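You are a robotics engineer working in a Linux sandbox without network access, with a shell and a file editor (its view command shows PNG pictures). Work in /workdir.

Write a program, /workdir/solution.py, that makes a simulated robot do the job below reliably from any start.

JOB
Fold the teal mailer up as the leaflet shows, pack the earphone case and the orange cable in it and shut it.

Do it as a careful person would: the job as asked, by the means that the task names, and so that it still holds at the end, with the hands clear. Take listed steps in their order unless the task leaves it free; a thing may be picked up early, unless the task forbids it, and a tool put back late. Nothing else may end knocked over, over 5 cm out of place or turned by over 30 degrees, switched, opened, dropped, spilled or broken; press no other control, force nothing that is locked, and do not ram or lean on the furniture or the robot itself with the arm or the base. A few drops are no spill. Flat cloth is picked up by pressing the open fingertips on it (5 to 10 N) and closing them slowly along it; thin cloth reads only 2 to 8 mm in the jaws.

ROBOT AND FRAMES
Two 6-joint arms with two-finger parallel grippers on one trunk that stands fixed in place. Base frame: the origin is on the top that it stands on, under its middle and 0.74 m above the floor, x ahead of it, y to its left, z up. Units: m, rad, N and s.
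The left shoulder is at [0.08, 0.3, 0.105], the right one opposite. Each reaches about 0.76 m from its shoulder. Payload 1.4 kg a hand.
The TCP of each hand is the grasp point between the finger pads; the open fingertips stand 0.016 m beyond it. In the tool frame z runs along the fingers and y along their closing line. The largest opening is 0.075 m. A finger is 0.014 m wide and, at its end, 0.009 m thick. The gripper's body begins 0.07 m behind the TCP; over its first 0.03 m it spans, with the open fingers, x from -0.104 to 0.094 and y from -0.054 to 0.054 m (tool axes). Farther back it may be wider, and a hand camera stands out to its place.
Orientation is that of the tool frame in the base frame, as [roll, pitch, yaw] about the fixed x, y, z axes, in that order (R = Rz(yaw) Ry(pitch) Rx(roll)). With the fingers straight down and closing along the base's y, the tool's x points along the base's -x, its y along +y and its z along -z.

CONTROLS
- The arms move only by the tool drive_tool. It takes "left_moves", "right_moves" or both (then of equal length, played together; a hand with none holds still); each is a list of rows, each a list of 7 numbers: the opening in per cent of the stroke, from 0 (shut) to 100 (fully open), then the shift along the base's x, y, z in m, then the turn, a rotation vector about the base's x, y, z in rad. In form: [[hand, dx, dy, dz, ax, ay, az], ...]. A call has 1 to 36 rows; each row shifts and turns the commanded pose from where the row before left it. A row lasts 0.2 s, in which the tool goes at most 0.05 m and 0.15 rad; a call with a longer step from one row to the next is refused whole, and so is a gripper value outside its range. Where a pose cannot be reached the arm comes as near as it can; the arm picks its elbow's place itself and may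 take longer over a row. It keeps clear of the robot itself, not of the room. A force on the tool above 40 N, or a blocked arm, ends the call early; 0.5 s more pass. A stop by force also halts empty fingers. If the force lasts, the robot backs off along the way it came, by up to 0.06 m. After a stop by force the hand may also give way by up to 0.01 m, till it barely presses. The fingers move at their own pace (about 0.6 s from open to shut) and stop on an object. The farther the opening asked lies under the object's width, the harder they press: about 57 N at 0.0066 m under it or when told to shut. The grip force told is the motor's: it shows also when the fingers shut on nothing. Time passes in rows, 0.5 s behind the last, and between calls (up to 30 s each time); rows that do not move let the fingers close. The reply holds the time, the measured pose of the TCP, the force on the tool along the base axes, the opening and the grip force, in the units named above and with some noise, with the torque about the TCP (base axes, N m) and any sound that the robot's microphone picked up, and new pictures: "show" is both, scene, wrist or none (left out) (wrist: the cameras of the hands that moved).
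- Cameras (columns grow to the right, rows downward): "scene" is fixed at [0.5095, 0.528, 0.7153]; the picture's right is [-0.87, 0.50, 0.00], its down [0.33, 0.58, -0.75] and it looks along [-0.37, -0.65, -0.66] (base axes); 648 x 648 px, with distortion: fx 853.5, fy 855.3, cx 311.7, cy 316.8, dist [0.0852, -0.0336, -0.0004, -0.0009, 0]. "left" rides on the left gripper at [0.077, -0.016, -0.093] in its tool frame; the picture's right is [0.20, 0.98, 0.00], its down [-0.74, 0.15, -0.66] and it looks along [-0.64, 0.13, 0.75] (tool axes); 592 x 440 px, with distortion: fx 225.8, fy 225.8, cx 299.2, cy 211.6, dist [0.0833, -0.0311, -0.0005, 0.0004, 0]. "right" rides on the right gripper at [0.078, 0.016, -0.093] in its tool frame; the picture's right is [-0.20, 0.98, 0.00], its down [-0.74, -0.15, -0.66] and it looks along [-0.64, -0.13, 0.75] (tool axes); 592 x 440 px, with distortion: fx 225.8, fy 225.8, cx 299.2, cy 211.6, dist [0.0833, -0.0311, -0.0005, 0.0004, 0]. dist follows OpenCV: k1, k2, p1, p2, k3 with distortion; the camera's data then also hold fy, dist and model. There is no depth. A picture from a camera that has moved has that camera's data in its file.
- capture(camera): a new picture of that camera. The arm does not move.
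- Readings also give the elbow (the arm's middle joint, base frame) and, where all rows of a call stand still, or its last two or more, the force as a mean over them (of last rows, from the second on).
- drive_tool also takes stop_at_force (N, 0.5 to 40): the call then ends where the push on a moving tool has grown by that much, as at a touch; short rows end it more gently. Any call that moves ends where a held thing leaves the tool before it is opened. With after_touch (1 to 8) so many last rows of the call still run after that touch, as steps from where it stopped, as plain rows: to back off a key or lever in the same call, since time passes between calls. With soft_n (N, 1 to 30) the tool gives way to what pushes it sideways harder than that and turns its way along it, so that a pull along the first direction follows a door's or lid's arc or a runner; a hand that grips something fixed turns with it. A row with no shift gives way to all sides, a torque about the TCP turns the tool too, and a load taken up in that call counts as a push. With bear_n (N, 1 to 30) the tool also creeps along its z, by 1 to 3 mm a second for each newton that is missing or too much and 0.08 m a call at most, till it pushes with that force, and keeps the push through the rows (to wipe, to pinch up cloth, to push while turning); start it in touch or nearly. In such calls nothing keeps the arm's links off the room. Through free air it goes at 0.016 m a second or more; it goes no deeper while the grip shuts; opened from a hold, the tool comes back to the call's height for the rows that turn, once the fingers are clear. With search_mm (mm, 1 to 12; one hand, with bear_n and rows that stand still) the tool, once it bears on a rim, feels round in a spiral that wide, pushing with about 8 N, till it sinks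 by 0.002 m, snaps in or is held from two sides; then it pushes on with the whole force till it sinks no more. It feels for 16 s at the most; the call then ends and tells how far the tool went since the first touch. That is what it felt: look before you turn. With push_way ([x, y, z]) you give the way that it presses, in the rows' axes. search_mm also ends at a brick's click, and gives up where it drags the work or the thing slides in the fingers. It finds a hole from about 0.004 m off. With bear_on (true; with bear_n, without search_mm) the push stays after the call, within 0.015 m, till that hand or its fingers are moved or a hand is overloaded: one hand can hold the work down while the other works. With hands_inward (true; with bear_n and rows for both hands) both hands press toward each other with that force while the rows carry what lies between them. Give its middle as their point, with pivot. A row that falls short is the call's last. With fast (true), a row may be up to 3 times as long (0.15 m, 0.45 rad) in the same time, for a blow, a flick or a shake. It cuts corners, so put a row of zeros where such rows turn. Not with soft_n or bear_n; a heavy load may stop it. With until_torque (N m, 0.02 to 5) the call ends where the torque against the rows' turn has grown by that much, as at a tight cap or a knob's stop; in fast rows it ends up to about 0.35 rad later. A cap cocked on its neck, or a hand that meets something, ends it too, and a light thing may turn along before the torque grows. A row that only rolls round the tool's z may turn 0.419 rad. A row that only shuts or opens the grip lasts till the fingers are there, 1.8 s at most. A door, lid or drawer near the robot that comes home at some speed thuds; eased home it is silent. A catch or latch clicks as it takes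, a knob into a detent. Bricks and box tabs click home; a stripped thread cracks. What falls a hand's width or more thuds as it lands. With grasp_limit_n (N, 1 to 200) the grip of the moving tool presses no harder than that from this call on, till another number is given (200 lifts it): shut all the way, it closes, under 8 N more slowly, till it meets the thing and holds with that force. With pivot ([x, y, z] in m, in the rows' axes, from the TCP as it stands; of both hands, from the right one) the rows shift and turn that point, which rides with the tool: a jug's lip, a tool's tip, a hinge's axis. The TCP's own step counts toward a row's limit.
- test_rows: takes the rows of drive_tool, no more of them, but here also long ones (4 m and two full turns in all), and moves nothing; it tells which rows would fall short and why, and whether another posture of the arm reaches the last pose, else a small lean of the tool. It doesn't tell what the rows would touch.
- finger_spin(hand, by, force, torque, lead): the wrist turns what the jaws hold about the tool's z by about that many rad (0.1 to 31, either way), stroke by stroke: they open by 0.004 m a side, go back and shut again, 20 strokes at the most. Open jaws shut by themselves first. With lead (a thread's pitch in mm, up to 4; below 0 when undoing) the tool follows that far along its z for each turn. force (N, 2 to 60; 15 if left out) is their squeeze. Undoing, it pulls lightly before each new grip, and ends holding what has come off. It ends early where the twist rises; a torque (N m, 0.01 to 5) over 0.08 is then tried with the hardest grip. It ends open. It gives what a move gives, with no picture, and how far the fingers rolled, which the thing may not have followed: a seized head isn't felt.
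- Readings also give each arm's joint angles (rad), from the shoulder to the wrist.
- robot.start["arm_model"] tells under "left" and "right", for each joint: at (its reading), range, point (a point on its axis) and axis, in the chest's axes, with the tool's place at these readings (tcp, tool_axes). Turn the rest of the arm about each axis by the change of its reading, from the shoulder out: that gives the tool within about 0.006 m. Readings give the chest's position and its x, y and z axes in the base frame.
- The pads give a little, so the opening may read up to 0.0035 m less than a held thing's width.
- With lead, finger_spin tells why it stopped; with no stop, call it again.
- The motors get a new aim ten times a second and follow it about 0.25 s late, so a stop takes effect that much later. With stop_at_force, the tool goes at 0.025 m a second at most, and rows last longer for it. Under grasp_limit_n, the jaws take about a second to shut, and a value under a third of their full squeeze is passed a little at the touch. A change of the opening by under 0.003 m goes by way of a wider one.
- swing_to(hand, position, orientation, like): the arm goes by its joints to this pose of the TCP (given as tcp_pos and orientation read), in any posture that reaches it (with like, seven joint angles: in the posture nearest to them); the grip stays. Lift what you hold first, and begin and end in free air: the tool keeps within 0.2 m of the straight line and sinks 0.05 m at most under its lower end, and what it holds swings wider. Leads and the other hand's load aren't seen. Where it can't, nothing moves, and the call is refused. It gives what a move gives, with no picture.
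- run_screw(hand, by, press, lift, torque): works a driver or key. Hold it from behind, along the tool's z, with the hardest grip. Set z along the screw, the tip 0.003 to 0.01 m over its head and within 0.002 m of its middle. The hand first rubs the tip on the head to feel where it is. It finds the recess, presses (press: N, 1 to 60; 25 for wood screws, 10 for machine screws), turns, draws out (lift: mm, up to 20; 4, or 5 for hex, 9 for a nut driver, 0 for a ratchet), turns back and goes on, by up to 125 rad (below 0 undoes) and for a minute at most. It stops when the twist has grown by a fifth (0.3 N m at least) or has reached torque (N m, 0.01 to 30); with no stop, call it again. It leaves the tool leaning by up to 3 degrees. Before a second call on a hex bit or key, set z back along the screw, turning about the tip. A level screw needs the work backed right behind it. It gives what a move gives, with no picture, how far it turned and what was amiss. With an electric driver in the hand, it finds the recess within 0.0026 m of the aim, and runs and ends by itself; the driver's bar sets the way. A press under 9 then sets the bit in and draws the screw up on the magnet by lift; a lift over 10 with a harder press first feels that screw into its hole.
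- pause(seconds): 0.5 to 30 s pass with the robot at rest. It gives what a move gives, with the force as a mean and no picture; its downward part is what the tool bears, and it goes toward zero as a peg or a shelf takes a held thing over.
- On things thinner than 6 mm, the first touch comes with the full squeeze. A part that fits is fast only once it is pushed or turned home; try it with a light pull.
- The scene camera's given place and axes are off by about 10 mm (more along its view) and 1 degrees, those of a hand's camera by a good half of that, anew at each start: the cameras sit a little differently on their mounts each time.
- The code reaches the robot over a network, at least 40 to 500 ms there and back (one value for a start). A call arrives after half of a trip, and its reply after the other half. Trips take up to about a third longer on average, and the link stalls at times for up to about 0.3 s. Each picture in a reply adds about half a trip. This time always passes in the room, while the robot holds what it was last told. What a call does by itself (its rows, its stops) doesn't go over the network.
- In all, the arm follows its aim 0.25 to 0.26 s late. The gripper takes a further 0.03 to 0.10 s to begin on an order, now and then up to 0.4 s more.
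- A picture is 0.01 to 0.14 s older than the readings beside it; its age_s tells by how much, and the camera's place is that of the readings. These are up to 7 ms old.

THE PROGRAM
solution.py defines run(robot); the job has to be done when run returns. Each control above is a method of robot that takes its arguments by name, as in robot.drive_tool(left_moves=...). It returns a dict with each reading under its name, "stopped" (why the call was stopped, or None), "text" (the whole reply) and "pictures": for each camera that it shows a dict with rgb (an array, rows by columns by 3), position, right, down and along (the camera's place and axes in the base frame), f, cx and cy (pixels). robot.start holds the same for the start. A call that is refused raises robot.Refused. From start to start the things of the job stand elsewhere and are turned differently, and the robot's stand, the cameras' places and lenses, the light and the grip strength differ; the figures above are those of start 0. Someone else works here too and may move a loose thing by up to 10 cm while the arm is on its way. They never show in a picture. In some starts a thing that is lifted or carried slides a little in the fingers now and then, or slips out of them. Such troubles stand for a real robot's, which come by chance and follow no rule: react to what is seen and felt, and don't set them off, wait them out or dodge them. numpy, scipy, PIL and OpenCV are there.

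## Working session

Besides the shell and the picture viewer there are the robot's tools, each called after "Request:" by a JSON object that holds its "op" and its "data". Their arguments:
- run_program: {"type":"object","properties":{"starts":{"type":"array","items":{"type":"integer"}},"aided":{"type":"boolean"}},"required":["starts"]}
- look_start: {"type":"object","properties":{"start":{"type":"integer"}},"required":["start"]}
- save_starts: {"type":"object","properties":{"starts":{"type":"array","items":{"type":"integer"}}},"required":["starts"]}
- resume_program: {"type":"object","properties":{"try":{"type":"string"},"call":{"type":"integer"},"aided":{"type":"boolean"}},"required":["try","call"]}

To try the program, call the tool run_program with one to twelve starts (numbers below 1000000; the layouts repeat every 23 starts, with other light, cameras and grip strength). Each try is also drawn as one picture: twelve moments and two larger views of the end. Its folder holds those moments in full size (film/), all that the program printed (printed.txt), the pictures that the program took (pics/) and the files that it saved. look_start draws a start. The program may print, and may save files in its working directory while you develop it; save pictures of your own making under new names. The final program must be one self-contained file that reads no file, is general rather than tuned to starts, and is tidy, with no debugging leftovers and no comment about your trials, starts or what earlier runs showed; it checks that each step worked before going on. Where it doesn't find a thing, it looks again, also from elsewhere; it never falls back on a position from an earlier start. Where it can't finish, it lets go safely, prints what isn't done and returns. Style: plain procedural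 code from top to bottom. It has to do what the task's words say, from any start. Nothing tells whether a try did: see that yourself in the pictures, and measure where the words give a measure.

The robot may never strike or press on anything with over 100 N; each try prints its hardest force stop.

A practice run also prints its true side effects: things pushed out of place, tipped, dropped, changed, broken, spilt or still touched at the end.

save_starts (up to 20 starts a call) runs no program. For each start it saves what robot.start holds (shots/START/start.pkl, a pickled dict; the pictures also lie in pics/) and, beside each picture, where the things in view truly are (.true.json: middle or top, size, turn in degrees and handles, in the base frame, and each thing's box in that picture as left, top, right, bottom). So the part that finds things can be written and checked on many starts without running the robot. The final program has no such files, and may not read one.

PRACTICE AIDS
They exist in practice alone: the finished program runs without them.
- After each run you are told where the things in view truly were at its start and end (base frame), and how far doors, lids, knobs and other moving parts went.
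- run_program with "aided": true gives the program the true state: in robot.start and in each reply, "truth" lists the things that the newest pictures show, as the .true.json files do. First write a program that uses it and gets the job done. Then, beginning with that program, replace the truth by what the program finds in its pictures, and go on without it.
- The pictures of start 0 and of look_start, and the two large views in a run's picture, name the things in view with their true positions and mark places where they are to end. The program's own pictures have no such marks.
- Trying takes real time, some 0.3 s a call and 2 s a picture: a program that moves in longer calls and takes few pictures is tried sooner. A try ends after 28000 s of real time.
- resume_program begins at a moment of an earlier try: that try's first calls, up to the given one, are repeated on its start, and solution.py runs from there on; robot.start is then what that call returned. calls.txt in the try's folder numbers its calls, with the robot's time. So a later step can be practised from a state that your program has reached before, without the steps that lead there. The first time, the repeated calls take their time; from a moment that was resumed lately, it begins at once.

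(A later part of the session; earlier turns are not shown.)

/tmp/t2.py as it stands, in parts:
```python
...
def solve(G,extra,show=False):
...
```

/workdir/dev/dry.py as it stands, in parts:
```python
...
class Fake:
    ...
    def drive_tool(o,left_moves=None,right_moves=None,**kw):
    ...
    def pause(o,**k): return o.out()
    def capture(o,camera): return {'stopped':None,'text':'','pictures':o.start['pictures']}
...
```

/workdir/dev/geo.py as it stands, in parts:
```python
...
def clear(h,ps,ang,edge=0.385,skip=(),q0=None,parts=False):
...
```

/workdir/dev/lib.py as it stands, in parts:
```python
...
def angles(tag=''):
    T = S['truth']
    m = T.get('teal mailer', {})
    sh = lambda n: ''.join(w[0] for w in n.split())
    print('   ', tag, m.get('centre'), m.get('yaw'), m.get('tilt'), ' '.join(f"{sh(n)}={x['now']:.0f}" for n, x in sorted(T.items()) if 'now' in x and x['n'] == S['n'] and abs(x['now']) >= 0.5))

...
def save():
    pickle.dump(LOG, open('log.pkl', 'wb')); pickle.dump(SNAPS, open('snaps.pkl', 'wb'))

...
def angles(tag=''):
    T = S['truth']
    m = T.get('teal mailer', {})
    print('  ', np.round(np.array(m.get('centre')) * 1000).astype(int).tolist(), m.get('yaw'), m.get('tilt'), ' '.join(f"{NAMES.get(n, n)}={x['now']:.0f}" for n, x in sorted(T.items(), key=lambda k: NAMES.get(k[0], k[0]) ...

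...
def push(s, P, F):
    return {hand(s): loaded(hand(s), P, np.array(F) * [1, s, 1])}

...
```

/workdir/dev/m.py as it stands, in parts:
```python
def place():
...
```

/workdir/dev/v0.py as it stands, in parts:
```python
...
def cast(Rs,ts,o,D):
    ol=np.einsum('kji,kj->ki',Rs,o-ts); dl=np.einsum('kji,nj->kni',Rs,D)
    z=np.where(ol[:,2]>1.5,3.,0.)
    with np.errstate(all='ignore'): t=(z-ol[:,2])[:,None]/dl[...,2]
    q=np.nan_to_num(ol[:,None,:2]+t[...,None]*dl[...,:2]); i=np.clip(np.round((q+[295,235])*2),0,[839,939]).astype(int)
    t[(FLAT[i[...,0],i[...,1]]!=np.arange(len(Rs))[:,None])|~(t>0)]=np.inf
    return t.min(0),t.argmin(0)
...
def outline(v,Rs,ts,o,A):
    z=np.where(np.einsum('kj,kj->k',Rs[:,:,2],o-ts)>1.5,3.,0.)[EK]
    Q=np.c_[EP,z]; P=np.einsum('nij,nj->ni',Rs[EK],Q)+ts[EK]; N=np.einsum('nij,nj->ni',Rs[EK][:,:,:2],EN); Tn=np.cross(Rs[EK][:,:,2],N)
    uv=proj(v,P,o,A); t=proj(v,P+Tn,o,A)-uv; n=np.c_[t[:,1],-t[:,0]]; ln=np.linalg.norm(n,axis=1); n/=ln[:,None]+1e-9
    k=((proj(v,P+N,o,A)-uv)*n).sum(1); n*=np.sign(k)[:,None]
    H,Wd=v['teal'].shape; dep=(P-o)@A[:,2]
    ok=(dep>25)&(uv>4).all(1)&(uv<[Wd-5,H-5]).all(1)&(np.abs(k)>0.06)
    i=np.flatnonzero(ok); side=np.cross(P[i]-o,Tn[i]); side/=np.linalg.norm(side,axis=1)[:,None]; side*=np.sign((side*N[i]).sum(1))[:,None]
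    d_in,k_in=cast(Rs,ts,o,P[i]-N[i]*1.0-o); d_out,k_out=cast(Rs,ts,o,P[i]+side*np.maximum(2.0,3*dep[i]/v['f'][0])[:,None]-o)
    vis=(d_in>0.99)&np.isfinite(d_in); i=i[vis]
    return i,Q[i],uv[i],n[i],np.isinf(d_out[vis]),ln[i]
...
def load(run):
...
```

View /workdir/start0/pics/000_scene.png

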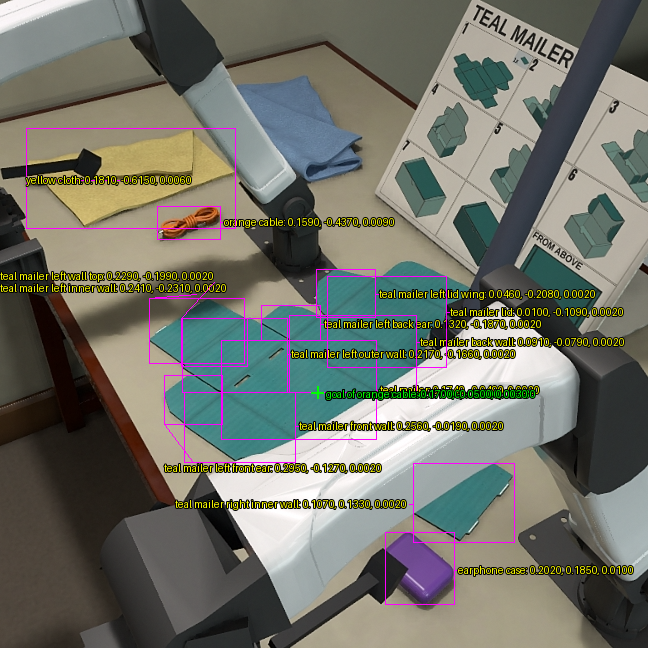

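```bash
cd /workdir; S=0.6 C=4 python3 dev/sheet.py @073_start3 '*_left'; ls runs/073_start3/pics | head -5; ls runs/073_start3; python3 - <<'P'
import pickle
s=pickle.load(open('/workdir/shots/0/start.pkl','rb'))
print(s.keys()); print({k:(v if k!='rgb' else v.shape) for k,v in s['pictures']['left'].items()})
P
```

```text
/workdir/runs/073_start3 25 (1420, 1848)
000_left.json
000_left.png
000_right.json
000_right.png
000_scene.json
calls.txt
film
film.png
log.pkl
pics
printed.txt
snaps.pkl
solution.py
dict_keys(['stopped', 'text', 't', 'left_tcp_pos', 'left_orientation', 'left_wrist_force', 'left_wrist_torque', 'left_gripper_width', 'left_grasp_force', 'left_joint angles', 'left_elbow', 'right_tcp_pos', 'right_orientation', 'right_wrist_force', 'right_wrist_torque', 'right_gripper_width', 'right_grasp_force', 'right_joint angles', 'right_elbow', 'chest position', 'chest axes', 'pictures', 'arm_model'])
{'position': array([0.3221, 0.2802, 0.2069]), 'right': array([-0.2011,  0.9796, -0.0058]), 'down': array([0.7477, 0.1572, 0.6451]), 'along': array([ 0.6328,  0.1254, -0.7641]), 'f': 225.8, 'cx': 299.2, 'cy': 211.6, 'fy': 225.8, 'dist': array([ 0.0833, -0.0311, -0.0005,  0.0004,  0.    ]), 'model': 'radial', 'age_s': 0.041, 'rgb': (440, 592, 3)}
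```

View /tmp/a.png

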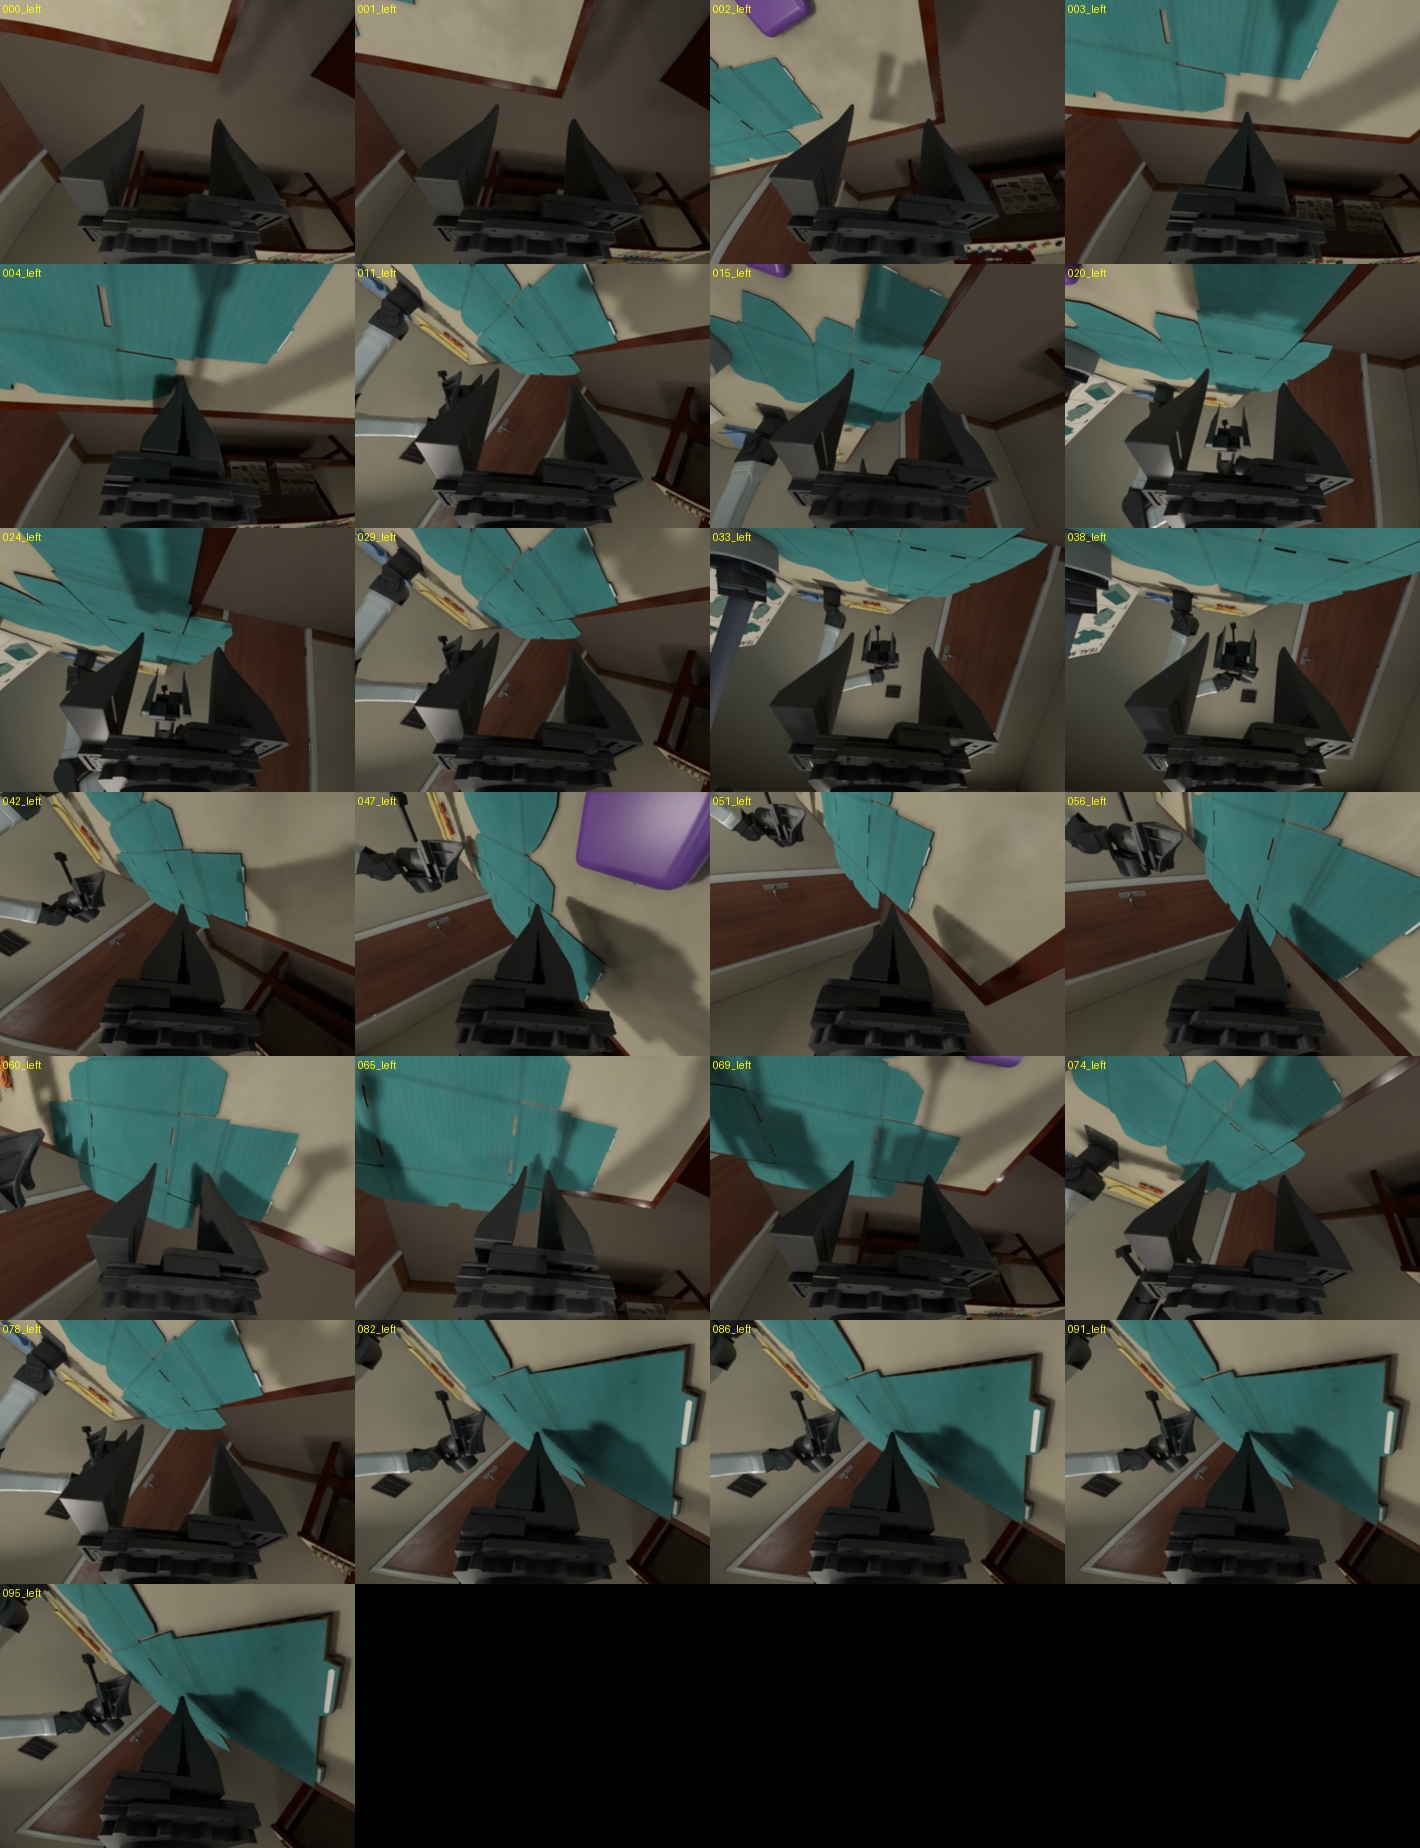

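```bash
mkdir -p /workdir/src; cd /workdir; python3 --version; cat runs/073_start3/calls.txt | head -8 | cut -c1-200; cat > src/a_core.py <<'EOF'
"""Fold the teal mailer, pack the earphone case and the orange cable in it, and shut it.

Units are mm, degrees and N; only joint angles are in rad. A side s is 1 for the left and
-1 for the right. The mailer's frame has its origin under the middle of the bottom panel,
u toward the front wall, v to the left and z up. Poses are written for the left hand and
mirrored for the right one.
"""
import cv2
import numpy as np
from scipy.spatial.transform import Rotation

NAME = {1: 'left', -1: 'right', 0: 'scene'}
JOINTS = [0, 1, 3, 4, 5, 6]                      # the six joints among the seven readings
STIFFNESS = np.array([80, 80, 80, 10, 10, 10.])  # of the joints, N m per rad
TIP = 18                                         # from the TCP to the shut fingertips
OPEN = 75
DOWN = np.diag([-1., 1., -1.])
X, Y, Z = np.eye(3)
S = {}                                           # all that is known of the robot and the work


class Trouble(Exception):
    """A step did not work out."""


# ---------------------------------------------------------------- geometry

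def turn(axis, degrees):
    return Rotation.from_rotvec(np.radians(degrees) * np.asarray(axis, float)).as_matrix()


def frame(rotation, origin):
    out = np.eye(4)
    out[:3, :3], out[:3, 3] = rotation, origin
    return out


def carried(frames, points):
    """The points as moved by one 4x4 frame, or each by its own."""
    return np.einsum('...ij,...j->...i', frames[..., :3, :3], points) + frames[..., :3, 3]


def turn_between(a, b):
    return Rotation.from_matrix(b[:3, :3] @ a[:3, :3].T).as_rotvec()


def linkage(points, axes, parents, angles, root=np.eye(4)):
    """The frames of hinged parts at these angles (rad), and the twist of each hinge."""
    frames = np.tile(np.eye(4), (len(axes), 1, 1))
    frames[:, :3, :3] = Rotation.from_rotvec(axes * angles[:, None]).as_matrix()
    frames[:, :3, 3] = points - carried(frames, points)
    for i, parent in enumerate(parents):
        frames[i] = (frames[parent] if parent >= 0 else root) @ frames[i]
    axes = np.einsum('kij,kj->ki', frames[:, :3, :3], axes)
    return frames, np.c_[np.cross(carried(frames, points), axes), axes]


# ---------------------------------------------------------------- the mailer's blank

def cut_blank():
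    """(name, side) -> (parent, hinge point, hinge axis, outline) of each panel, lying flat."""
    def oblong(u0, u1, v0, v1):
        return [(u0, v0), (u1, v0), (u1, v1), (u0, v1)]

    def both_sides(half):
        return half + [(u, -v) for u, v in half[::-1] if v]

    panels = {
        ('bottom', 0): (None, (0, 0), Z, oblong(-56.5, 56.5, -93.3, 93.3)),
        ('front', 0): (('bottom', 0), (56.5, 0), -Y,
                       both_sides([(56.5, 90), (118.7, 90), (118.7, 11), (111, 8), (108, 0)])),
        ('back', 0): (('bottom', 0), (-56.5, 0), Y, oblong(-119.2, -56.5, -90, 90)),
        ('lid', 0): (('back', 0), (-119.2, 0), Y, oblong(-229.1, -119.2, -82, 82)),
        ('tuck', 0): (('lid', 0), (-229.1, 0), Y,
                      both_sides([(-229.1, 77), (-268, 76), (-280, 71), (-285, 58)]))}
    ear = [(58.5, 90), (116, 90), (114.5, 118), (101, 142), (62.5, 142), (58.5, 138)]
    wing = [(-121, 82), (-124, 95), (-131, 108), (-146, 123), (-168, 135), (-203, 135), (-222, 82)]
    for s in (1, -1):
        for name, parent, hinge, outline in (
                ('front ear', ('front', 0), 90, ear),
                ('back ear', ('back', 0), 90, [(-u, v) for u, v in ear]),
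                ('outer', ('bottom', 0), 93.3, oblong(-57, 57, 93.3, 156.3)),
                ('top', ('outer', s), 156.3, oblong(-53.5, 53.5, 156.3, 163.2)),
                ('inner', ('top', s), 163.2, [(-53, 163.2), (53, 163.2), (50, 224), (-50, 224)]),
                ('wing', ('lid', 0), 82, wing)):
            panels[name, s] = (parent, (0, s * hinge), s * X, [(u, s * v) for u, v in outline])
    return panels


CARD = 3.0
PANELS = cut_blank()
KEYS = list(PANELS)
PARENTS = [KEYS.index(p[0]) if p[0] else -1 for p in PANELS.values()]
HINGE_POINTS = np.array([(*p[1], CARD / 2) for p in PANELS.values()])
HINGE_AXES = np.array([p[2] for p in PANELS.values()])


def index(name, s=1):
    return KEYS.index((name, 0) if (name, 0) in PANELS else (name, s))


def mailer_frame(place):
    return frame(turn(Z, place[2]), (place[0], place[1], 0))


def folded(angles, place=(0, 0, 0)):
    return linkage(HINGE_POINTS, HINGE_AXES, PARENTS, np.radians(angles), mailer_frame(place))


def on(panel, u, v, off=0, **angles):
    """Where the blank's point (u, v), off outside the panel, lies once the creases stand at
    these angles; and the way that folds the panel further."""
    all_angles = np.zeros(len(KEYS))
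    for name, angle in angles.items():
        all_angles[index(name.replace('_', ' '))] = angle
    part = folded(all_angles)[0][index(panel)]
    return carried(part, np.array([u, v, -off], float)), part[:3, 2]


# ---------------------------------------------------------------- the arms

def begin(robot):
    S.clear()
    S.update(robot=robot, reply=robot.start, arm={}, sent={}, goal={}, posture={}, heard='',
             errors={s: np.zeros(12) for s in NAME})
    chest = np.array(robot.start['chest position'])
    for s in (1, -1):
        model = robot.start['arm_model'][NAME[s]]
        axes = np.array(model['axis'])[JOINTS]
        tool = Rotation.from_matrix(np.array(model['tool_axes']).T).as_matrix()
        S['arm'][s] = dict(at=np.array(model['at'])[JOINTS], limits=np.array(model['range'])[JOINTS],
                           points=1000 * (np.array(model['point'])[JOINTS] + chest),
                           axes=axes / np.linalg.norm(axes, axis=1)[:, None],
                           tips=frame(tool, 1000 * (model['tcp'] + chest) + TIP * tool[:, 2]))
        S['sent'][s] = read_tcp(s)
        take_stock(s)


def forward(s, q):
    """The frame of the fingertips at joint angles q, the joints' twists and the links' frames."""
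    arm = S['arm'][s]
    links, twists = linkage(arm['points'], arm['axes'], range(-1, 5), q - arm['at'])
    return links[-1] @ arm['tips'], twists, links


def inverse(s, pose, q):
    """Joint angles near q that reach the pose; at a joint's limit the place goes before the turn."""
    low, high = (S['arm'][s]['limits'] + [0.02, -0.02]).T + joint_errors(s)
    for _ in range(40):
        tips, twists, _ = forward(s, q)
        miss = np.r_[pose[:3, 3] - tips[:3, 3], 40 * turn_between(tips, pose)]
        slopes = np.c_[twists[:, :3] + np.cross(twists[:, 3:], tips[:3, 3]), 40 * twists[:, 3:]]
        for _ in range(2):
            step = np.linalg.solve(slopes @ slopes.T + np.eye(6), slopes @ miss)
            slopes[((q <= low) & (step < 0)) | ((q >= high) & (step > 0))] = 0
        q = np.clip(q + step * min(1, 0.3 / (np.abs(step).max() + 1e-9)), low, high)
        if np.abs(step).max() < 5e-4:
            break
    return q


def joint_errors(s):
    """By how much the joints truly stand beyond their readings, as the cameras have shown."""
    return np.radians(S['errors'][s][:6])


def read_joints(s):
    return np.array(S['reply'][NAME[s] + '_joint angles'])[JOINTS]


def read_tcp(s):
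    return frame(Rotation.from_euler('xyz', S['reply'][NAME[s] + '_orientation']).as_matrix(),
                 1000 * np.array(S['reply'][NAME[s] + '_tcp_pos']))


def read_width(s):
    return 1000 * S['reply'][NAME[s] + '_gripper_width']


def fingertips(s):
    return forward(s, read_joints(s) + joint_errors(s))[0]


def take_stock(s):
    """Make the hand's goal the pose in which it stands."""
    S['posture'][s] = read_joints(s) + joint_errors(s)
    S['goal'][s] = (fingertips(s), min(OPEN, read_width(s)), np.zeros(3))


def command(s, q, force):
    """The TCP pose to ask for so that the soft joints stand at q while the fingertips push."""
    tips, twists, _ = forward(s, q)
    torque = twists @ np.r_[force, np.cross(tips[:3, 3], force)] / 1000
    asked = np.clip(q + torque / STIFFNESS - joint_errors(s), *(S['arm'][s]['limits'] + [0.015, -0.015]).T)
    return forward(s, asked)[0] @ frame(np.eye(3), -TIP * Z)


def blend(a, b, share):
    rotation = Rotation.from_rotvec(share * turn_between(a, b)).as_matrix() @ a[:3, :3]
    return frame(rotation, a[:3, 3] + share * (b[:3, 3] - a[:3, 3]))


def plan(steps, speed):
    """One entry a row: side -> (TCP pose to ask for, opening)."""
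    path = []
    for step in steps:
        hands = [s for s in (1, -1) if s in step]
        rows = step.get('rows', 1)
        for s in hands:
            (a, _, push_a), (b, _, push_b) = S['goal'][s], step[s]
            way = np.linalg.norm(b[:3, 3] - a[:3, 3] + 2.5 * (push_b - push_a))
            rows = max(rows, way / step.get('speed', speed), np.linalg.norm(turn_between(a, b)) / 0.13)
        rows = int(np.ceil(rows))
        for share in np.arange(1, rows + 1) / rows:
            path.append({})
            for s in hands:
                (a, _, push_a), (b, width, push_b) = S['goal'][s], step[s]
                S['posture'][s] = inverse(s, blend(a, b, share), S['posture'][s])
                path[-1][s] = command(s, S['posture'][s], push_a + share * (push_b - push_a)), width
        S['goal'].update({s: step[s] for s in hands})
    return path


def send(path, hands, options):
    """Drive as much of the path as fits into one call; returns the entry that each row serves."""
    rows, serves = {s: [] for s in hands}, []
    for i, entry in enumerate(path):
        shift = {s: np.r_[(entry[s][0][:3, 3] - S['sent'][s][:3, 3]) / 1000,
                          turn_between(S['sent'][s], entry[s][0])] for s in hands}
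        longest = 0.048 if i else 0.02
        n = 1 + int(max(max(np.linalg.norm(d[:3]) / longest, np.linalg.norm(d[3:]) / 0.148)
                        for d in shift.values()))
        if len(serves) + n > 36:
            break
        serves += [i] * n
        for s in hands:
            rows[s] += [[float(entry[s][1]) / OPEN * 100, *map(float, shift[s] / n)]] * n
            S['sent'][s] = entry[s][0]
    if not serves:
        raise Trouble('a hand is far from where it should be')
    S['reply'] = S['robot'].drive_tool(**{NAME[s] + '_moves': rows[s] for s in hands}, **options)
    S['heard'] += S['reply'].get('heard') or ''
    return serves


def move(*steps, speed=40, **options):
    """Lead the hands through the steps, at most speed mm a row.

    A step maps sides to goals, and may give its own 'speed' or a least number of 'rows'."""
    entry = {s: (S['sent'][s], S['goal'][s][1]) for s in (1, -1)}
    hands = [s for s in (1, -1) if any(s in step for step in steps)]
    path = [entry := entry | row for row in plan(steps, speed)]
    S['heard'], setbacks = '', 0
    while path:
        serves = send(path, hands, options)
        stopped = S['reply']['stopped']
        short = [line for line in S['reply']['text'].split('\n') if 'out of reach' in line]
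        if not stopped and not short:
            path = path[serves[-1] + 1:]
            continue
        hands = [1, -1] if stopped else hands
        S['sent'].update({s: read_tcp(s) for s in hands})
        setbacks += 1
        why = stopped or short[0]
        if setbacks > 5 or (stopped and 'held thing' not in stopped):
            for s in hands:
                take_stock(s)
            raise Trouble(why)
        row = int(''.join(c for c in why.split('row ')[1].split()[0] if c.isdigit()))
        path = path[serves[min(row, len(serves)) - 1] + (not stopped):]


def wait(seconds):
    S['reply'] = S['robot'].pause(seconds=seconds)


def lean(toward, tilt, yaw):
    """Fingers down at this yaw, then tilted so that the wrist goes toward that compass angle."""
    return turn(turn(Z, toward) @ Y, tilt) @ turn(Z, yaw) @ DOWN


def goal(s, point, rotation, width=0):
    """A step that puts the fingertips at a point of the base frame."""
    return {s: (frame(rotation, point), width, np.zeros(3))}


def at(s, point, rotation, width=0, pad=0, push=(0, 0, 0)):
    """A step in the mailer's frame: the spot pad aside from the middle between the fingertips
    goes to the point and pushes there."""
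    mirror, mailer = np.diag([1, s, 1, 1]), mailer_frame(S['place'])
    pose = frame(rotation, np.asarray(point) - pad * rotation[:, 1])
    force = (mailer @ mirror)[:3, :3] @ push
    return {s: (mailer @ mirror @ pose @ mirror, float(np.clip(width, 0, OPEN)), force)}


def slow(step, speed):
    return step | {'speed': speed}


def lasting(step, rows):
    return step | {'rows': rows}
EOF
grep -h "out of reach" runs/0[56]*/printed.txt | cut -c1-260 | sort | uniq -c | sort -rn | awk '{$1="";print}' | sed 's/[0-9.]\+/N/g' | sort | uniq -c | sort -rn | head; grep -h STOPPED runs/0*/printed.txt | sed 's/[0-9.]\+/N/g' | sort | uniq -c | sort -rn | cut -c1-250 | head
```

```text
Python 3.13.15
1 2.4 s drive_tool
2 4.4 s drive_tool
3 6.7 s drive_tool
4 9.2 s drive_tool
5 12.9 s drive_tool
6 14.7 s drive_tool
7 17.1 s drive_tool
8 18.2 s pause
      5  REACH ['left hand out of reach, approached as far as the arm can: row N (row N: joint N at its end (N is at the shoulder); short by N m and N rad)']
      4  REACH ['right hand out of reach, approached as far as the arm can: row N (row N: joint N at its end (N is at the shoulder); short by N m and N rad)']
     92 STOPPED None
      6 STOPPED stopped in row N (left hand): the held thing left the tool; the commanded pose is now the measured one
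      4 STOPPED stopped in row N (right hand): the force on the tool passed its limit at N N (the readings are from after the stop); the commanded pose is now the measured one
      3 STOPPED stopped in row N (right hand): the held thing left the tool; the commanded pose is now the measured one
      2 STOPPED stopped in row N (left hand): the force on the tool passed its limit at N N (the readings are from after the stop); the commanded pose is now the measured one
```

```bash
cd /workdir; python3 - <<'P'
import glob,pickle,re,collections
c=collections.Counter()
for f in glob.glob('runs/*/log.pkl'):
    for r in pickle.load(open(f,'rb')):
        for l in r.get('text','').split('\n'):
            if l and not re.match(r'(left|right)_|chest|t:|pictures|truth|stops so',l): c[re.sub(r'[0-9.]+','N',l)[:260]]+=1
for k,v in c.most_common(25): print(v,k)
L=pickle.load(open('runs/073_start3/log.pkl','rb'))
print([ (list(r)[:4],list(r.get('pictures',{}))) for r in L[8:11]]); print(L[8]['left_joint angles'],L[8]['left_tcp_pos'],L[8]['left_orientation'])
P
```

```text
926 left joints allow a turn about the tool's z of: [N, -N]
784 right joints allow a turn about the tool's z of: [N, -N]
261 taken
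42 right hand out of reach, approached as far as the arm can: row N (row N: the arm would meet the robot's body; short by N m and N rad)
28 right joints allow a turn about the tool's z of: [N, N]
24 left hand out of reach, approached as far as the arm can: row N (row N: joint N at its end (N is at the shoulder); short by N m and N rad)
11 right hand out of reach, approached as far as the arm can: row N (row N: the arm would meet the other arm; short by N m and N rad)
11 left hand out of reach, approached as far as the arm can: row N (row N: the arm would meet the other arm; short by N m and N rad)
7 right hand out of reach, approached as far as the arm can: row N (row N: joint N at its end (N is at the shoulder); short by N m and N rad)
6 left joints allow a turn about the tool's z of: [N, N]
6 stopped in row N (left hand): the held thing left the tool; the commanded pose is now the measured one
5 heard: click, click
4 stopped in row N (right hand): the force on the tool passed its limit at N N (the readings are from after the stop); the commanded pose is now the measured one
3 stopped in row N (right hand): the held thing left the tool; the commanded pose is now the measured one
2 stopped in row N (left hand): the force on the tool passed its limit at N N (the readings are from after the stop); the commanded pose is now the measured one
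2 left hand out of reach, approached as far as the arm can: row N (row N: the arm would meet the robot's body; short by N m and N rad)
1 heard: thud
[(['stopped', 'text', 't', 'left_tcp_pos'], []), (['stopped', 'text', 'taken', 'truth'], ['left']), (['stopped', 'text', 'taken', 'truth'], ['right'])]
[-0.005, 0.031, 0.0, 1.943, 1.148, 0.787, -0.85] [0.3128, 0.2078, 0.112] [-2.574, 0.572, 2.461]
```

```bash
cd /workdir; cat > src/b_vision.py <<'EOF'


# ---------------------------------------------------------------- pictures

def sample_blank():
    """A map of the flat blank (2 cells a mm), points along the panels' rims and points on them."""
    chart = np.full((840, 940), -1, np.int8)
    rim = []
    for k, (_, _, _, outline) in enumerate(PANELS.values()):
        corners = np.array(outline, float)
        cv2.fillPoly(chart, [np.round(16 * (corners[:, ::-1] + [235, 295])).astype(np.int32)], k, shift=3)
        sense = np.sign(cv2.contourArea(corners.astype(np.float32), True))
        for a, b in zip(corners, np.roll(corners, -1, 0)):
            length = np.linalg.norm(b - a)
            count = max(1, int(length / 4))
            outward = sense * np.array([b[1] - a[1], a[0] - b[0]]) / length
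            rim += [(k, *(a + (b - a) * (i + 0.5) / count), 0, *outward, 0) for i in range(count)]
    cells = np.mgrid[10:840:28, 8:940:28].reshape(2, -1).T
    cells = cells[chart[tuple(cells.T)] >= 0]
    rim = np.array(rim)
    return (chart, rim[:, 0].astype(int), rim[:, 1:4], rim[:, 4:],
            chart[tuple(cells.T)], np.c_[cells / 2 - [295, 235], np.full(len(cells), CARD / 2)])


CHART, RIM_PANEL, RIM, RIM_OUTWARD, SPOT_PANEL, SPOTS = sample_blank()
FOLLOWS = np.eye(len(KEYS), dtype=bool)          # [a, b]: panel a moves with the crease of b
for _child, _parent in enumerate(PARENTS[1:], 1):
    FOLLOWS[_child] |= FOLLOWS[_parent]
CUBE = np.array([(x, y, z) for x in (-1, 1) for y in (-1, 1) for z in (-1, 1)])


def make_view(s, picture):
    """A picture without its distortion, with colour maps and the readings that go with it."""
    lens = np.array([[picture['f'], 0, picture['cx']], [0, picture.get('fy', picture['f']), picture['cy']], [0, 0, 1]])
    rgb = cv2.undistort(picture['rgb'], lens, np.array(picture.get('dist', np.zeros(5)), float))
    red, green, blue = cv2.split(cv2.GaussianBlur(rgb.astype(np.float32), (0, 0), 0.7) + 6)
    axes = Rotation.from_matrix(np.c_[picture['right'], picture['down'], picture['along']]).as_matrix()
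    view = dict(side=s, lens=lens, camera=frame(axes, 1000 * np.array(picture['position'])), rgb=(red, green, blue),
                teal=np.log(green / red) - 2 * np.maximum(0, np.log(blue / green) - 0.15),
                joints={h: read_joints(h) for h in (1, -1)}, widths={h: read_width(h) for h in (1, -1)})
    view['hidden'] = robot_mask(view) | cv2.dilate(np.uint8(rgb.max(2) == 0), np.ones((7, 7)))
    return view


def take(*sides):
    """New views from these cameras, once the arms have come to rest."""
    wait(0.5)
    return [make_view(s, S['robot'].capture(camera=NAME[s])['pictures'][NAME[s]]) for s in sides]


def camera(view, errors=None, slack=0):
    """The camera's true frame, and how it moves with each joint's error and with those of its mount."""
    s = view['side']
    errors = S['errors'][s] if errors is None else errors
    pose = view['camera'] @ frame(Rotation.from_rotvec(np.radians(errors[9:])).as_matrix(), errors[6:9])
    twists = np.zeros((6, 6))
    if s:
        tips, twists, _ = forward(s, view['joints'][s] + np.radians(errors[:6] + slack))
        pose = tips @ np.linalg.inv(forward(s, view['joints'][s])[0]) @ pose
    axes = pose[:3, :3].T
    return pose, np.r_[np.radians(twists), np.c_[axes, 0 * axes], np.radians(np.c_[np.cross(pose[:3, 3], axes), axes])]


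def project(view, pose, points):
    """The pixels of points, and their depths."""
    seen = (points - pose[:3, 3]) @ pose[:3, :3] @ view['lens'].T
    return seen[..., :2] / np.maximum(seen[..., 2:], 1), seen[..., 2]


def pick(image, pixels, outside=0):
    """The image's values at these pixels."""
    flat = np.clip(pixels, -9, 9999).reshape(-1, pixels.shape[-2], 2).astype(np.float32)
    if not flat.size:
        return np.zeros(pixels.shape[:-1])
    values = cv2.remap(image, flat, None, cv2.INTER_LINEAR, borderMode=cv2.BORDER_CONSTANT, borderValue=outside)
    return values.reshape(pixels.shape[:-1])


def robot_mask(view):
    """Where the robot itself may stand in the picture."""
    finger = np.array([(7, 0, -1), (7, 4, -1), (-7, 0, -1), (-7, 4, -1), (8, 12, -28),
                       (10, 0, -84), (10, 20, -84), (-62, 0, -84), (-62, 20, -84)])
    solids = [CUBE * [42, 42, 40] + [0, 0, 40], CUBE * [20, 20, 400] + [0, 0, 400]]
    for s in (1, -1):
        tips, _, links = forward(s, view['joints'][s] + joint_errors(s))
        parts = [(finger + [0, view['widths'][s] / 2, 0]) * [1, side, 1] for side in (1, -1)]
        parts.append(CUBE * [36, 54, 20] + [-18, 0, -105])
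        if s != view['side']:
            parts += [CUBE * [55, 20, 22] + [45, -16 * s, -125], CUBE * [32, 32, 45] + [0, 0, -140]]
            hubs = carried(links, S['arm'][s]['points'])
            solids += [np.r_[a + 30 * CUBE, b + 30 * CUBE] for a, b in zip(hubs, hubs[1:])]
        solids += [carried(tips, part) for part in parts]
    mask, pose = np.zeros(view['teal'].shape, np.uint8), camera(view)[0]
    for solid in solids:
        pixels, depths = project(view, pose, solid)
        if (depths > 10).sum() > 2:
            cv2.fillConvexPoly(mask, cv2.convexHull(pixels[depths > 10].astype(np.int32)), 1)
    return cv2.dilate(mask, np.ones((11, 11)))


def first_hit(frames, eye, points):
    """How far along the way from the eye to each point the mailer is first met (1 is at the point)."""
    eyes = np.einsum('kji,kj->ki', frames[:, :3, :3], eye - frames[:, :3, 3])
    ways = (points - eye) @ frames[:, :3, :3]
    shares = (CARD * (eyes[:, 2:] > CARD / 2) - eyes[:, 2:]) / (ways[..., 2] + 1e-9)
    cells = 2 * (eyes[:, None, :2] + shares[..., None] * ways[..., :2] + [295, 235])
    cells = np.clip(np.round(cells), 0, np.array(CHART.shape) - 1).astype(int)
    met = (CHART[cells[..., 0], cells[..., 1]] == np.arange(len(frames))[:, None]) & (shares > 0)
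    return np.where(met, shares, np.inf).min(0)


def visible_rim(view, pose, frames):
    """The rim points in sight: panel, place, pixel, the picture's outward direction there,
    pixels a mm along the rim, and whether no card lies behind."""
    eye, parts = pose[:3, 3], frames[RIM_PANEL]
    upper = np.einsum('kj,kj->k', frames[:, :3, 2], eye - frames[:, :3, 3]) > CARD / 2
    points = carried(parts, RIM + np.outer(upper[RIM_PANEL], CARD * Z))
    outward = np.einsum('nij,nj->ni', parts[:, :3, :3], RIM_OUTWARD)
    along = np.cross(parts[:, :3, 2], outward)
    pixels, depths = project(view, pose, points)
    across = (project(view, pose, points + along)[0] - pixels)[:, ::-1] * [1, -1]
    scale = np.linalg.norm(across, axis=1) + 1e-9
    spread = ((project(view, pose, points + outward)[0] - pixels) * across).sum(1) / scale
    i = np.flatnonzero((depths > 25) & (np.abs(spread) > 0.08) & (pick(view['hidden'], pixels, 1) == 0))
    hits = first_hit(frames, eye, points[i] - outward[i])
    i = i[(hits > 0.99) & np.isfinite(hits)]
    aside = np.cross(points[i] - eye, along[i])
    aside *= (np.sign((aside * outward[i]).sum(1)) / np.linalg.norm(aside, axis=1))[:, None]
    free = np.isinf(first_hit(frames, eye, points[i] + aside * np.maximum(2, 3 * depths[i, None] / view['lens'][0, 0])))
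    return RIM_PANEL[i], points[i], pixels[i], across[i] * (np.sign(spread) / scale)[i, None], scale[i], free


def find_edges(view, pixels, across, reach):
    """How many pixels beyond each rim point the teal ends, and whether it does within reach."""
    offsets = np.arange(-reach - 3, reach + 4.)
    lines = pixels[:, None] + offsets[:, None] * across[:, None]
    teal = pick(view['teal'], lines) > 0.4
    level = pick(view['rgb'][1] - view['rgb'][0], lines)
    fall = level[:, 1:-3] - level[:, 3:-1]
    fall = level[:, :-2] - level[:, 2:]
    ends = teal[:, :-6] & ~teal[:, 6:] & (pick(view['hidden'], lines, 1)[:, 3:-3] == 0)
    score = ends * np.clip(fall[:, 2:-2] / np.maximum(level[:, :-6] + 8, 8), 0, 1) * (1 - np.abs(offsets[3:-3]) / (2 * reach))
    best, n = score.argmax(1), np.arange(len(pixels))
    before, peak, after = fall[n, best + 1], fall[n, best + 2], fall[n, best + 3]
    fine = np.clip((before - after) / np.minimum(2 * (before - 2 * peak + after), -1e-3), -1, 1)
    return offsets[best + 3] + fine, score[n, best] > 0.1


def fit(views, doubt, reaches=(18, 12, 8, 5, 4, 4), learn=False):
    """Bring the mailer's place and creases to where the views show them; doubt is by how many
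    degrees each crease may be off. With learn, the errors of joints and mounts are kept too.
    Returns the share of the mailer's outline that is found where it should be."""
    n, sides = 3 + len(KEYS), list(NAME)
    prior = np.r_[S['place'], S['angles'], *S['errors'].values(), np.zeros(6 * len(views))]
    weights = np.diag(np.r_[30, 30, 10, np.maximum(doubt, 0.01), np.ones(36), np.full(6 * len(views), 0.2)] ** -2.)
    weights[n:n + 36, n:n + 36] = S['certainty']
    x = prior.copy()
    for reach in reaches:
        frames, hinges = folded(x[3:n], x[:3])
        whole = np.array([[1, 0, 0, 0, 0, 0], [0, 1, 0, 0, 0, 0], np.radians([x[1], -x[0], 0, 0, 0, 1])])
        slopes, misses, trusts, expected = [], [], [], 1e-9
        for k, view in enumerate(views):
            own, play = n + 12 * sides.index(view['side']), n + 36 + 6 * k
            pose, twists = camera(view, x[own:own + 12], x[play:play + 6])
            panel, points, pixels, across, scale, free = visible_rim(view, pose, frames)
            miss, found = find_edges(view, pixels, across, reach)
            pull = np.stack([((project(view, pose, points + 0.1 * e)[0] - pixels) * across).sum(1) / 0.1 for e in (X, Y, Z)], 1)
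            wrench = np.c_[pull, np.cross(points, pull)]
            slope = np.zeros((len(points), len(x)))
            slope[:, :3] = wrench @ whole.T
            slope[:, 3:n] = np.radians(wrench @ hinges.T) * FOLLOWS[panel]
            slope[:, own:own + 12] = -wrench @ twists.T
            slope[:, play:play + 6] = slope[:, own:own + 6]
            trust, used = np.minimum(1, scale / 1.5), found & free
            slopes.append(slope[used]), misses.append(miss[used]), trusts.append(trust[used])
            expected += trust[free].sum()
        slope, miss, trust = np.concatenate(slopes), np.concatenate(misses), np.concatenate(trusts)
        change, spread = np.zeros(len(x)), max(reach / 5, 0.8)
        for _ in range(6):
            weight = trust / (1 + ((miss - slope @ change) / spread) ** 2) / (2 * spread) ** 2
            certainty = slope.T @ (slope * weight[:, None]) + weights
            change = np.linalg.solve(certainty, slope.T @ (weight * miss) + weights @ (prior - x))
        x += change
    unsure = np.linalg.inv(certainty)
    S.update(place=x[:3], angles=x[3:n], unsure=np.sqrt(np.diag(unsure))[:n])
    if learn:
        S['errors'] = dict(zip(sides, x[n:n + 36].reshape(3, 12)))
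        S['certainty'] = np.linalg.inv(unsure[n:n + 36, n:n + 36])
    return trust[np.abs(miss - slope @ change) < 1.5].sum() / expected


def evidence(view):
    """1 where the picture is teal, 0 where the robot may hide the mailer, -1 elsewhere."""
    return cv2.GaussianBlur(np.where(view['teal'] > 0.4, 1, view['hidden'] - 1.).astype(np.float32), (0, 0), 3)


def search(views, centre, spans, steps):
    """Put the mailer at that place of a grid where it covers the most teal."""
    spots = carried(folded(S['angles'])[0][SPOT_PANEL], SPOTS)
    xs, ys, yaws = (c + np.arange(-span, span + 1, step) for c, span, step in zip(centre, spans, steps))
    shifts = np.array([(x, y, 0) for x in xs for y in ys])
    scores = np.zeros((len(yaws), len(shifts)))
    for view in views:
        pose, teal = camera(view)[0], evidence(view)
        for i, yaw in enumerate(yaws):
            scores[i] += pick(teal, project(view, pose, shifts[:, None] + spots @ turn(Z, yaw).T)[0]).sum(1)
    i, j = np.unravel_index(scores.argmax(), scores.shape)
    S['place'] = np.array([*shifts[j, :2], yaws[i]], float)


def forget_errors():
    """Start from joints that read true and cameras that sit as told, neither of which is sure."""
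    hand = [2.5] * 6 + [3, 3, 5, 0.6, 0.6, 0.6]
    S['errors'] = {s: np.zeros(12) for s in NAME}
    S['certainty'] = np.diag(np.array(hand + hand + [1] * 6 + [10, 10, 20, 1, 1, 1]) ** -2.)
EOF
sed -i '/fall = level\[:, 1:-3\] - level\[:, 3:-1\]/d' src/b_vision.py
cat > dev/off.py <<'EOF'
"""offline helpers for the new program"""
import sys,pickle,glob,json,time,os,numpy as np,cv2
from PIL import Image
np.set_printoptions(precision=1,suppress=True,linewidth=200)
exec(''.join(open(f).read() for f in sorted(glob.glob('/workdir/src/[a-y]_*.py'))))
exec(open('/workdir/dev/truth.py').read())
class Bot: pass
def run_dir(r): return sorted(glob.glob(f'/workdir/runs/{r}*'))[-1]
def start_from(st):
    b=Bot(); b.start=st; begin(b); forget_errors(); S['angles']=np.zeros(len(KEYS))
def draw(view,place=None,angles=None,scale=1):
    im=np.clip(np.dstack(view['rgb'])-6,0,255); im=(255*(im/255)**0.7); im[view['hidden']>0]=im[view['hidden']>0]*0.7+[50,0,50]
    im=cv2.resize(im.astype(np.uint8),None,fx=scale,fy=scale,interpolation=cv2.INTER_CUBIC)
    if place is not False:
        fr=folded(S['angles'] if angles is None else angles,S['place'] if place is None else place)[0]
        r=visible_rim(view,camera(view)[0],fr)
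        for p,f in zip(r[2],r[5]): cv2.circle(im,tuple(np.round((p+.5)*scale-.5).astype(int)),1,(255,255,0) if f else (255,0,0),-1)
    return im
def sheet(ims,c=3,w=592,name='/tmp/a.png'):
    h=int(w*440/592); out=[]
    for i in ims:
        k=min(w/i.shape[1],h/i.shape[0]); i=cv2.resize(i,None,fx=k,fy=k,interpolation=cv2.INTER_AREA if k<1 else cv2.INTER_CUBIC)[:h,:w]
        o=np.zeros((h,w,3),np.uint8); o[:i.shape[0],:i.shape[1]]=i; out.append(o)
    c=min(c,len(out)); out+=[out[0]*0]*(-len(out)%c)
    Image.fromarray(np.vstack([np.hstack(out[i:i+c]) for i in range(0,len(out),c)])).save(name)
EOF
cat > dev/truth.py <<'EOF'

TRUE_KEYS={'front wall':('front',0),'back wall':('back',0),'lid':('lid',0),'tuck flap':('tuck',0)}
for _a,_s in (('right',1),('left',-1)):
    TRUE_KEYS.update({f'{_a} front ear':('front ear',_s),f'{_a} back ear':('back ear',_s),f'{_a} outer wall':('outer',_s),f'{_a} wall top':('top',_s),f'{_a} inner wall':('inner',_s),f'{_a} lid wing':('wing',_s)})
SHORT=[{'bottom':'_','front':'F','back':'B','lid':'L','tuck':'T','front ear':'EF','back ear':'EB','outer':'O','top':'C','inner':'I','wing':'W'}[n]+{0:'',1:'l',-1:'r'}[s] for n,s in KEYS]
def true_state(things):
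    things=things['things'] if isinstance(things,dict) else things
    by={t['name']:t for t in things}; m=by.get('teal mailer'); ang=np.full(len(KEYS),np.nan); ang[0]=0
    part={TRUE_KEYS[n[12:]]:t for n,t in by.items() if n[12:] in TRUE_KEYS}
    for k,t in part.items(): ang[KEYS.index(k)]=t['now']
    if not m: return None,ang,by
    for w,sg in (('front',1),('back',-1)):
        for s in (1,-1):
            if (w,0) not in part and (w+' ear',s) in part:
                a=turn(Z,90-m['yaw'])@part[w+' ear',s]['axis']; a=a*np.sign(a[2]+1e-9); x=np.degrees(np.arctan2(a[2],a[0]*sg)); ang[index(w)]=0 if a[2]==0 else x
    return np.array([m['centre'][0]*1000,m['centre'][1]*1000,(m['yaw']-90.+180)%360-180]),ang,by
def show_angles(a,least=1.5): return ' '.join(f'{n}={x:.0f}' for n,x in sorted(zip(SHORT,a)) if abs(x)>=least)
EOF
cat > /tmp/t.py <<'EOF'
exec(open('/workdir/dev/off.py').read())
for st in (3,12,16,20):
    L=pickle.load(open(run_dir(f'073_start{st}')+'/log.pkl','rb')); start_from(L[0]); V=[]
    for r in L[7:]:
        if 'left_tcp_pos' in r: S['reply']=r
        if r.get('truth') and true_state(r['truth'])[0] is not None: tp=true_state(r['truth'])[0]
        for n,p in r.get('pictures',{}).items(): V.append(make_view({'left':1,'right':-1}[n],p))
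        if len(V)>=30: break
    W=[V[i] for i in (0,1,2,3,4,5,14,15,22,23,26,27)]
    t=time.time(); search(W[:4],(300,0,0),(120,210,48),(15,15,6)); p0=S['place']; t1=time.time()
    q=fit(W,np.zeros(len(KEYS)),(45,35,25,18,12,8,5,4,4),True)
    print(st,tp,p0,S['place'],round(q,2),S['unsure'][:3],S['errors'][1],S['errors'][-1],round(t1-t,1),round(time.time()-t1,1))
sheet([draw(v) for v in W[:6]]+[draw(V[i]) for i in (16,20,21)],3,500)
EOF
python3 /tmp/t.py
```

```text
3 [317.  -5.   1.] [315.  15.   0.] [313.4  -7.8   0.2] 0.96 [1.3 1.6 0.3] [ 0.6 -0.6  0.6 -0.8 -0.  -1.6 -0.2  0.4 -3.3  0.2 -0.4 -0.2] [ 0.   0.1  0.4  0.8  1.8 -0.5  0.5 -2.6 -2.9 -0.3 -0.2 -0.2] 3.0 2.0
12 [315.  -2.   1.] [315. -15.   0.] [313.2   5.7   2.7] 0.96 [1.3 1.6 0.3] [-1.3 -0.4  1.1  0.7  0.8 -0.4  2.  -0.5  1.6 -0.2  0.3  0.1] [ 0.3  0.3 -0.  -1.  -1.9 -0.2  0.3  1.8 -1.6  0.2  0.  -0. ] 2.9 1.9
16 [314.  -1.   0.] [300. -15.   0.] [325.3   0.5   0.4] 0.96 [1.4 1.7 0.3] [ 0.4 -0.4  0.3 -2.7  1.9 -0.6  2.7 -0.4 -3.2 -0.3  0.2 -0.1] [-0.5 -0.2  0.3 -2.9 -2.  -2.6  1.6  1.1 -0.3 -0.5  0.5  0.1] 3.6 1.8
20 [308.   1.  -2.] [300.  15.  -6.] [315.5  -0.5  -2.3] 0.96 [1.3 1.6 0.3] [-0.4 -0.2  0.3 -1.9 -1.3  2.9  0.8  0.8  5.6 -0.1 -0.2 -0.5] [ 0.5 -0.3  0.6 -2.3  2.4  3.9  0.1 -2.4 -0.2 -0.2 -0.1  0.2] 2.6 2.0
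```

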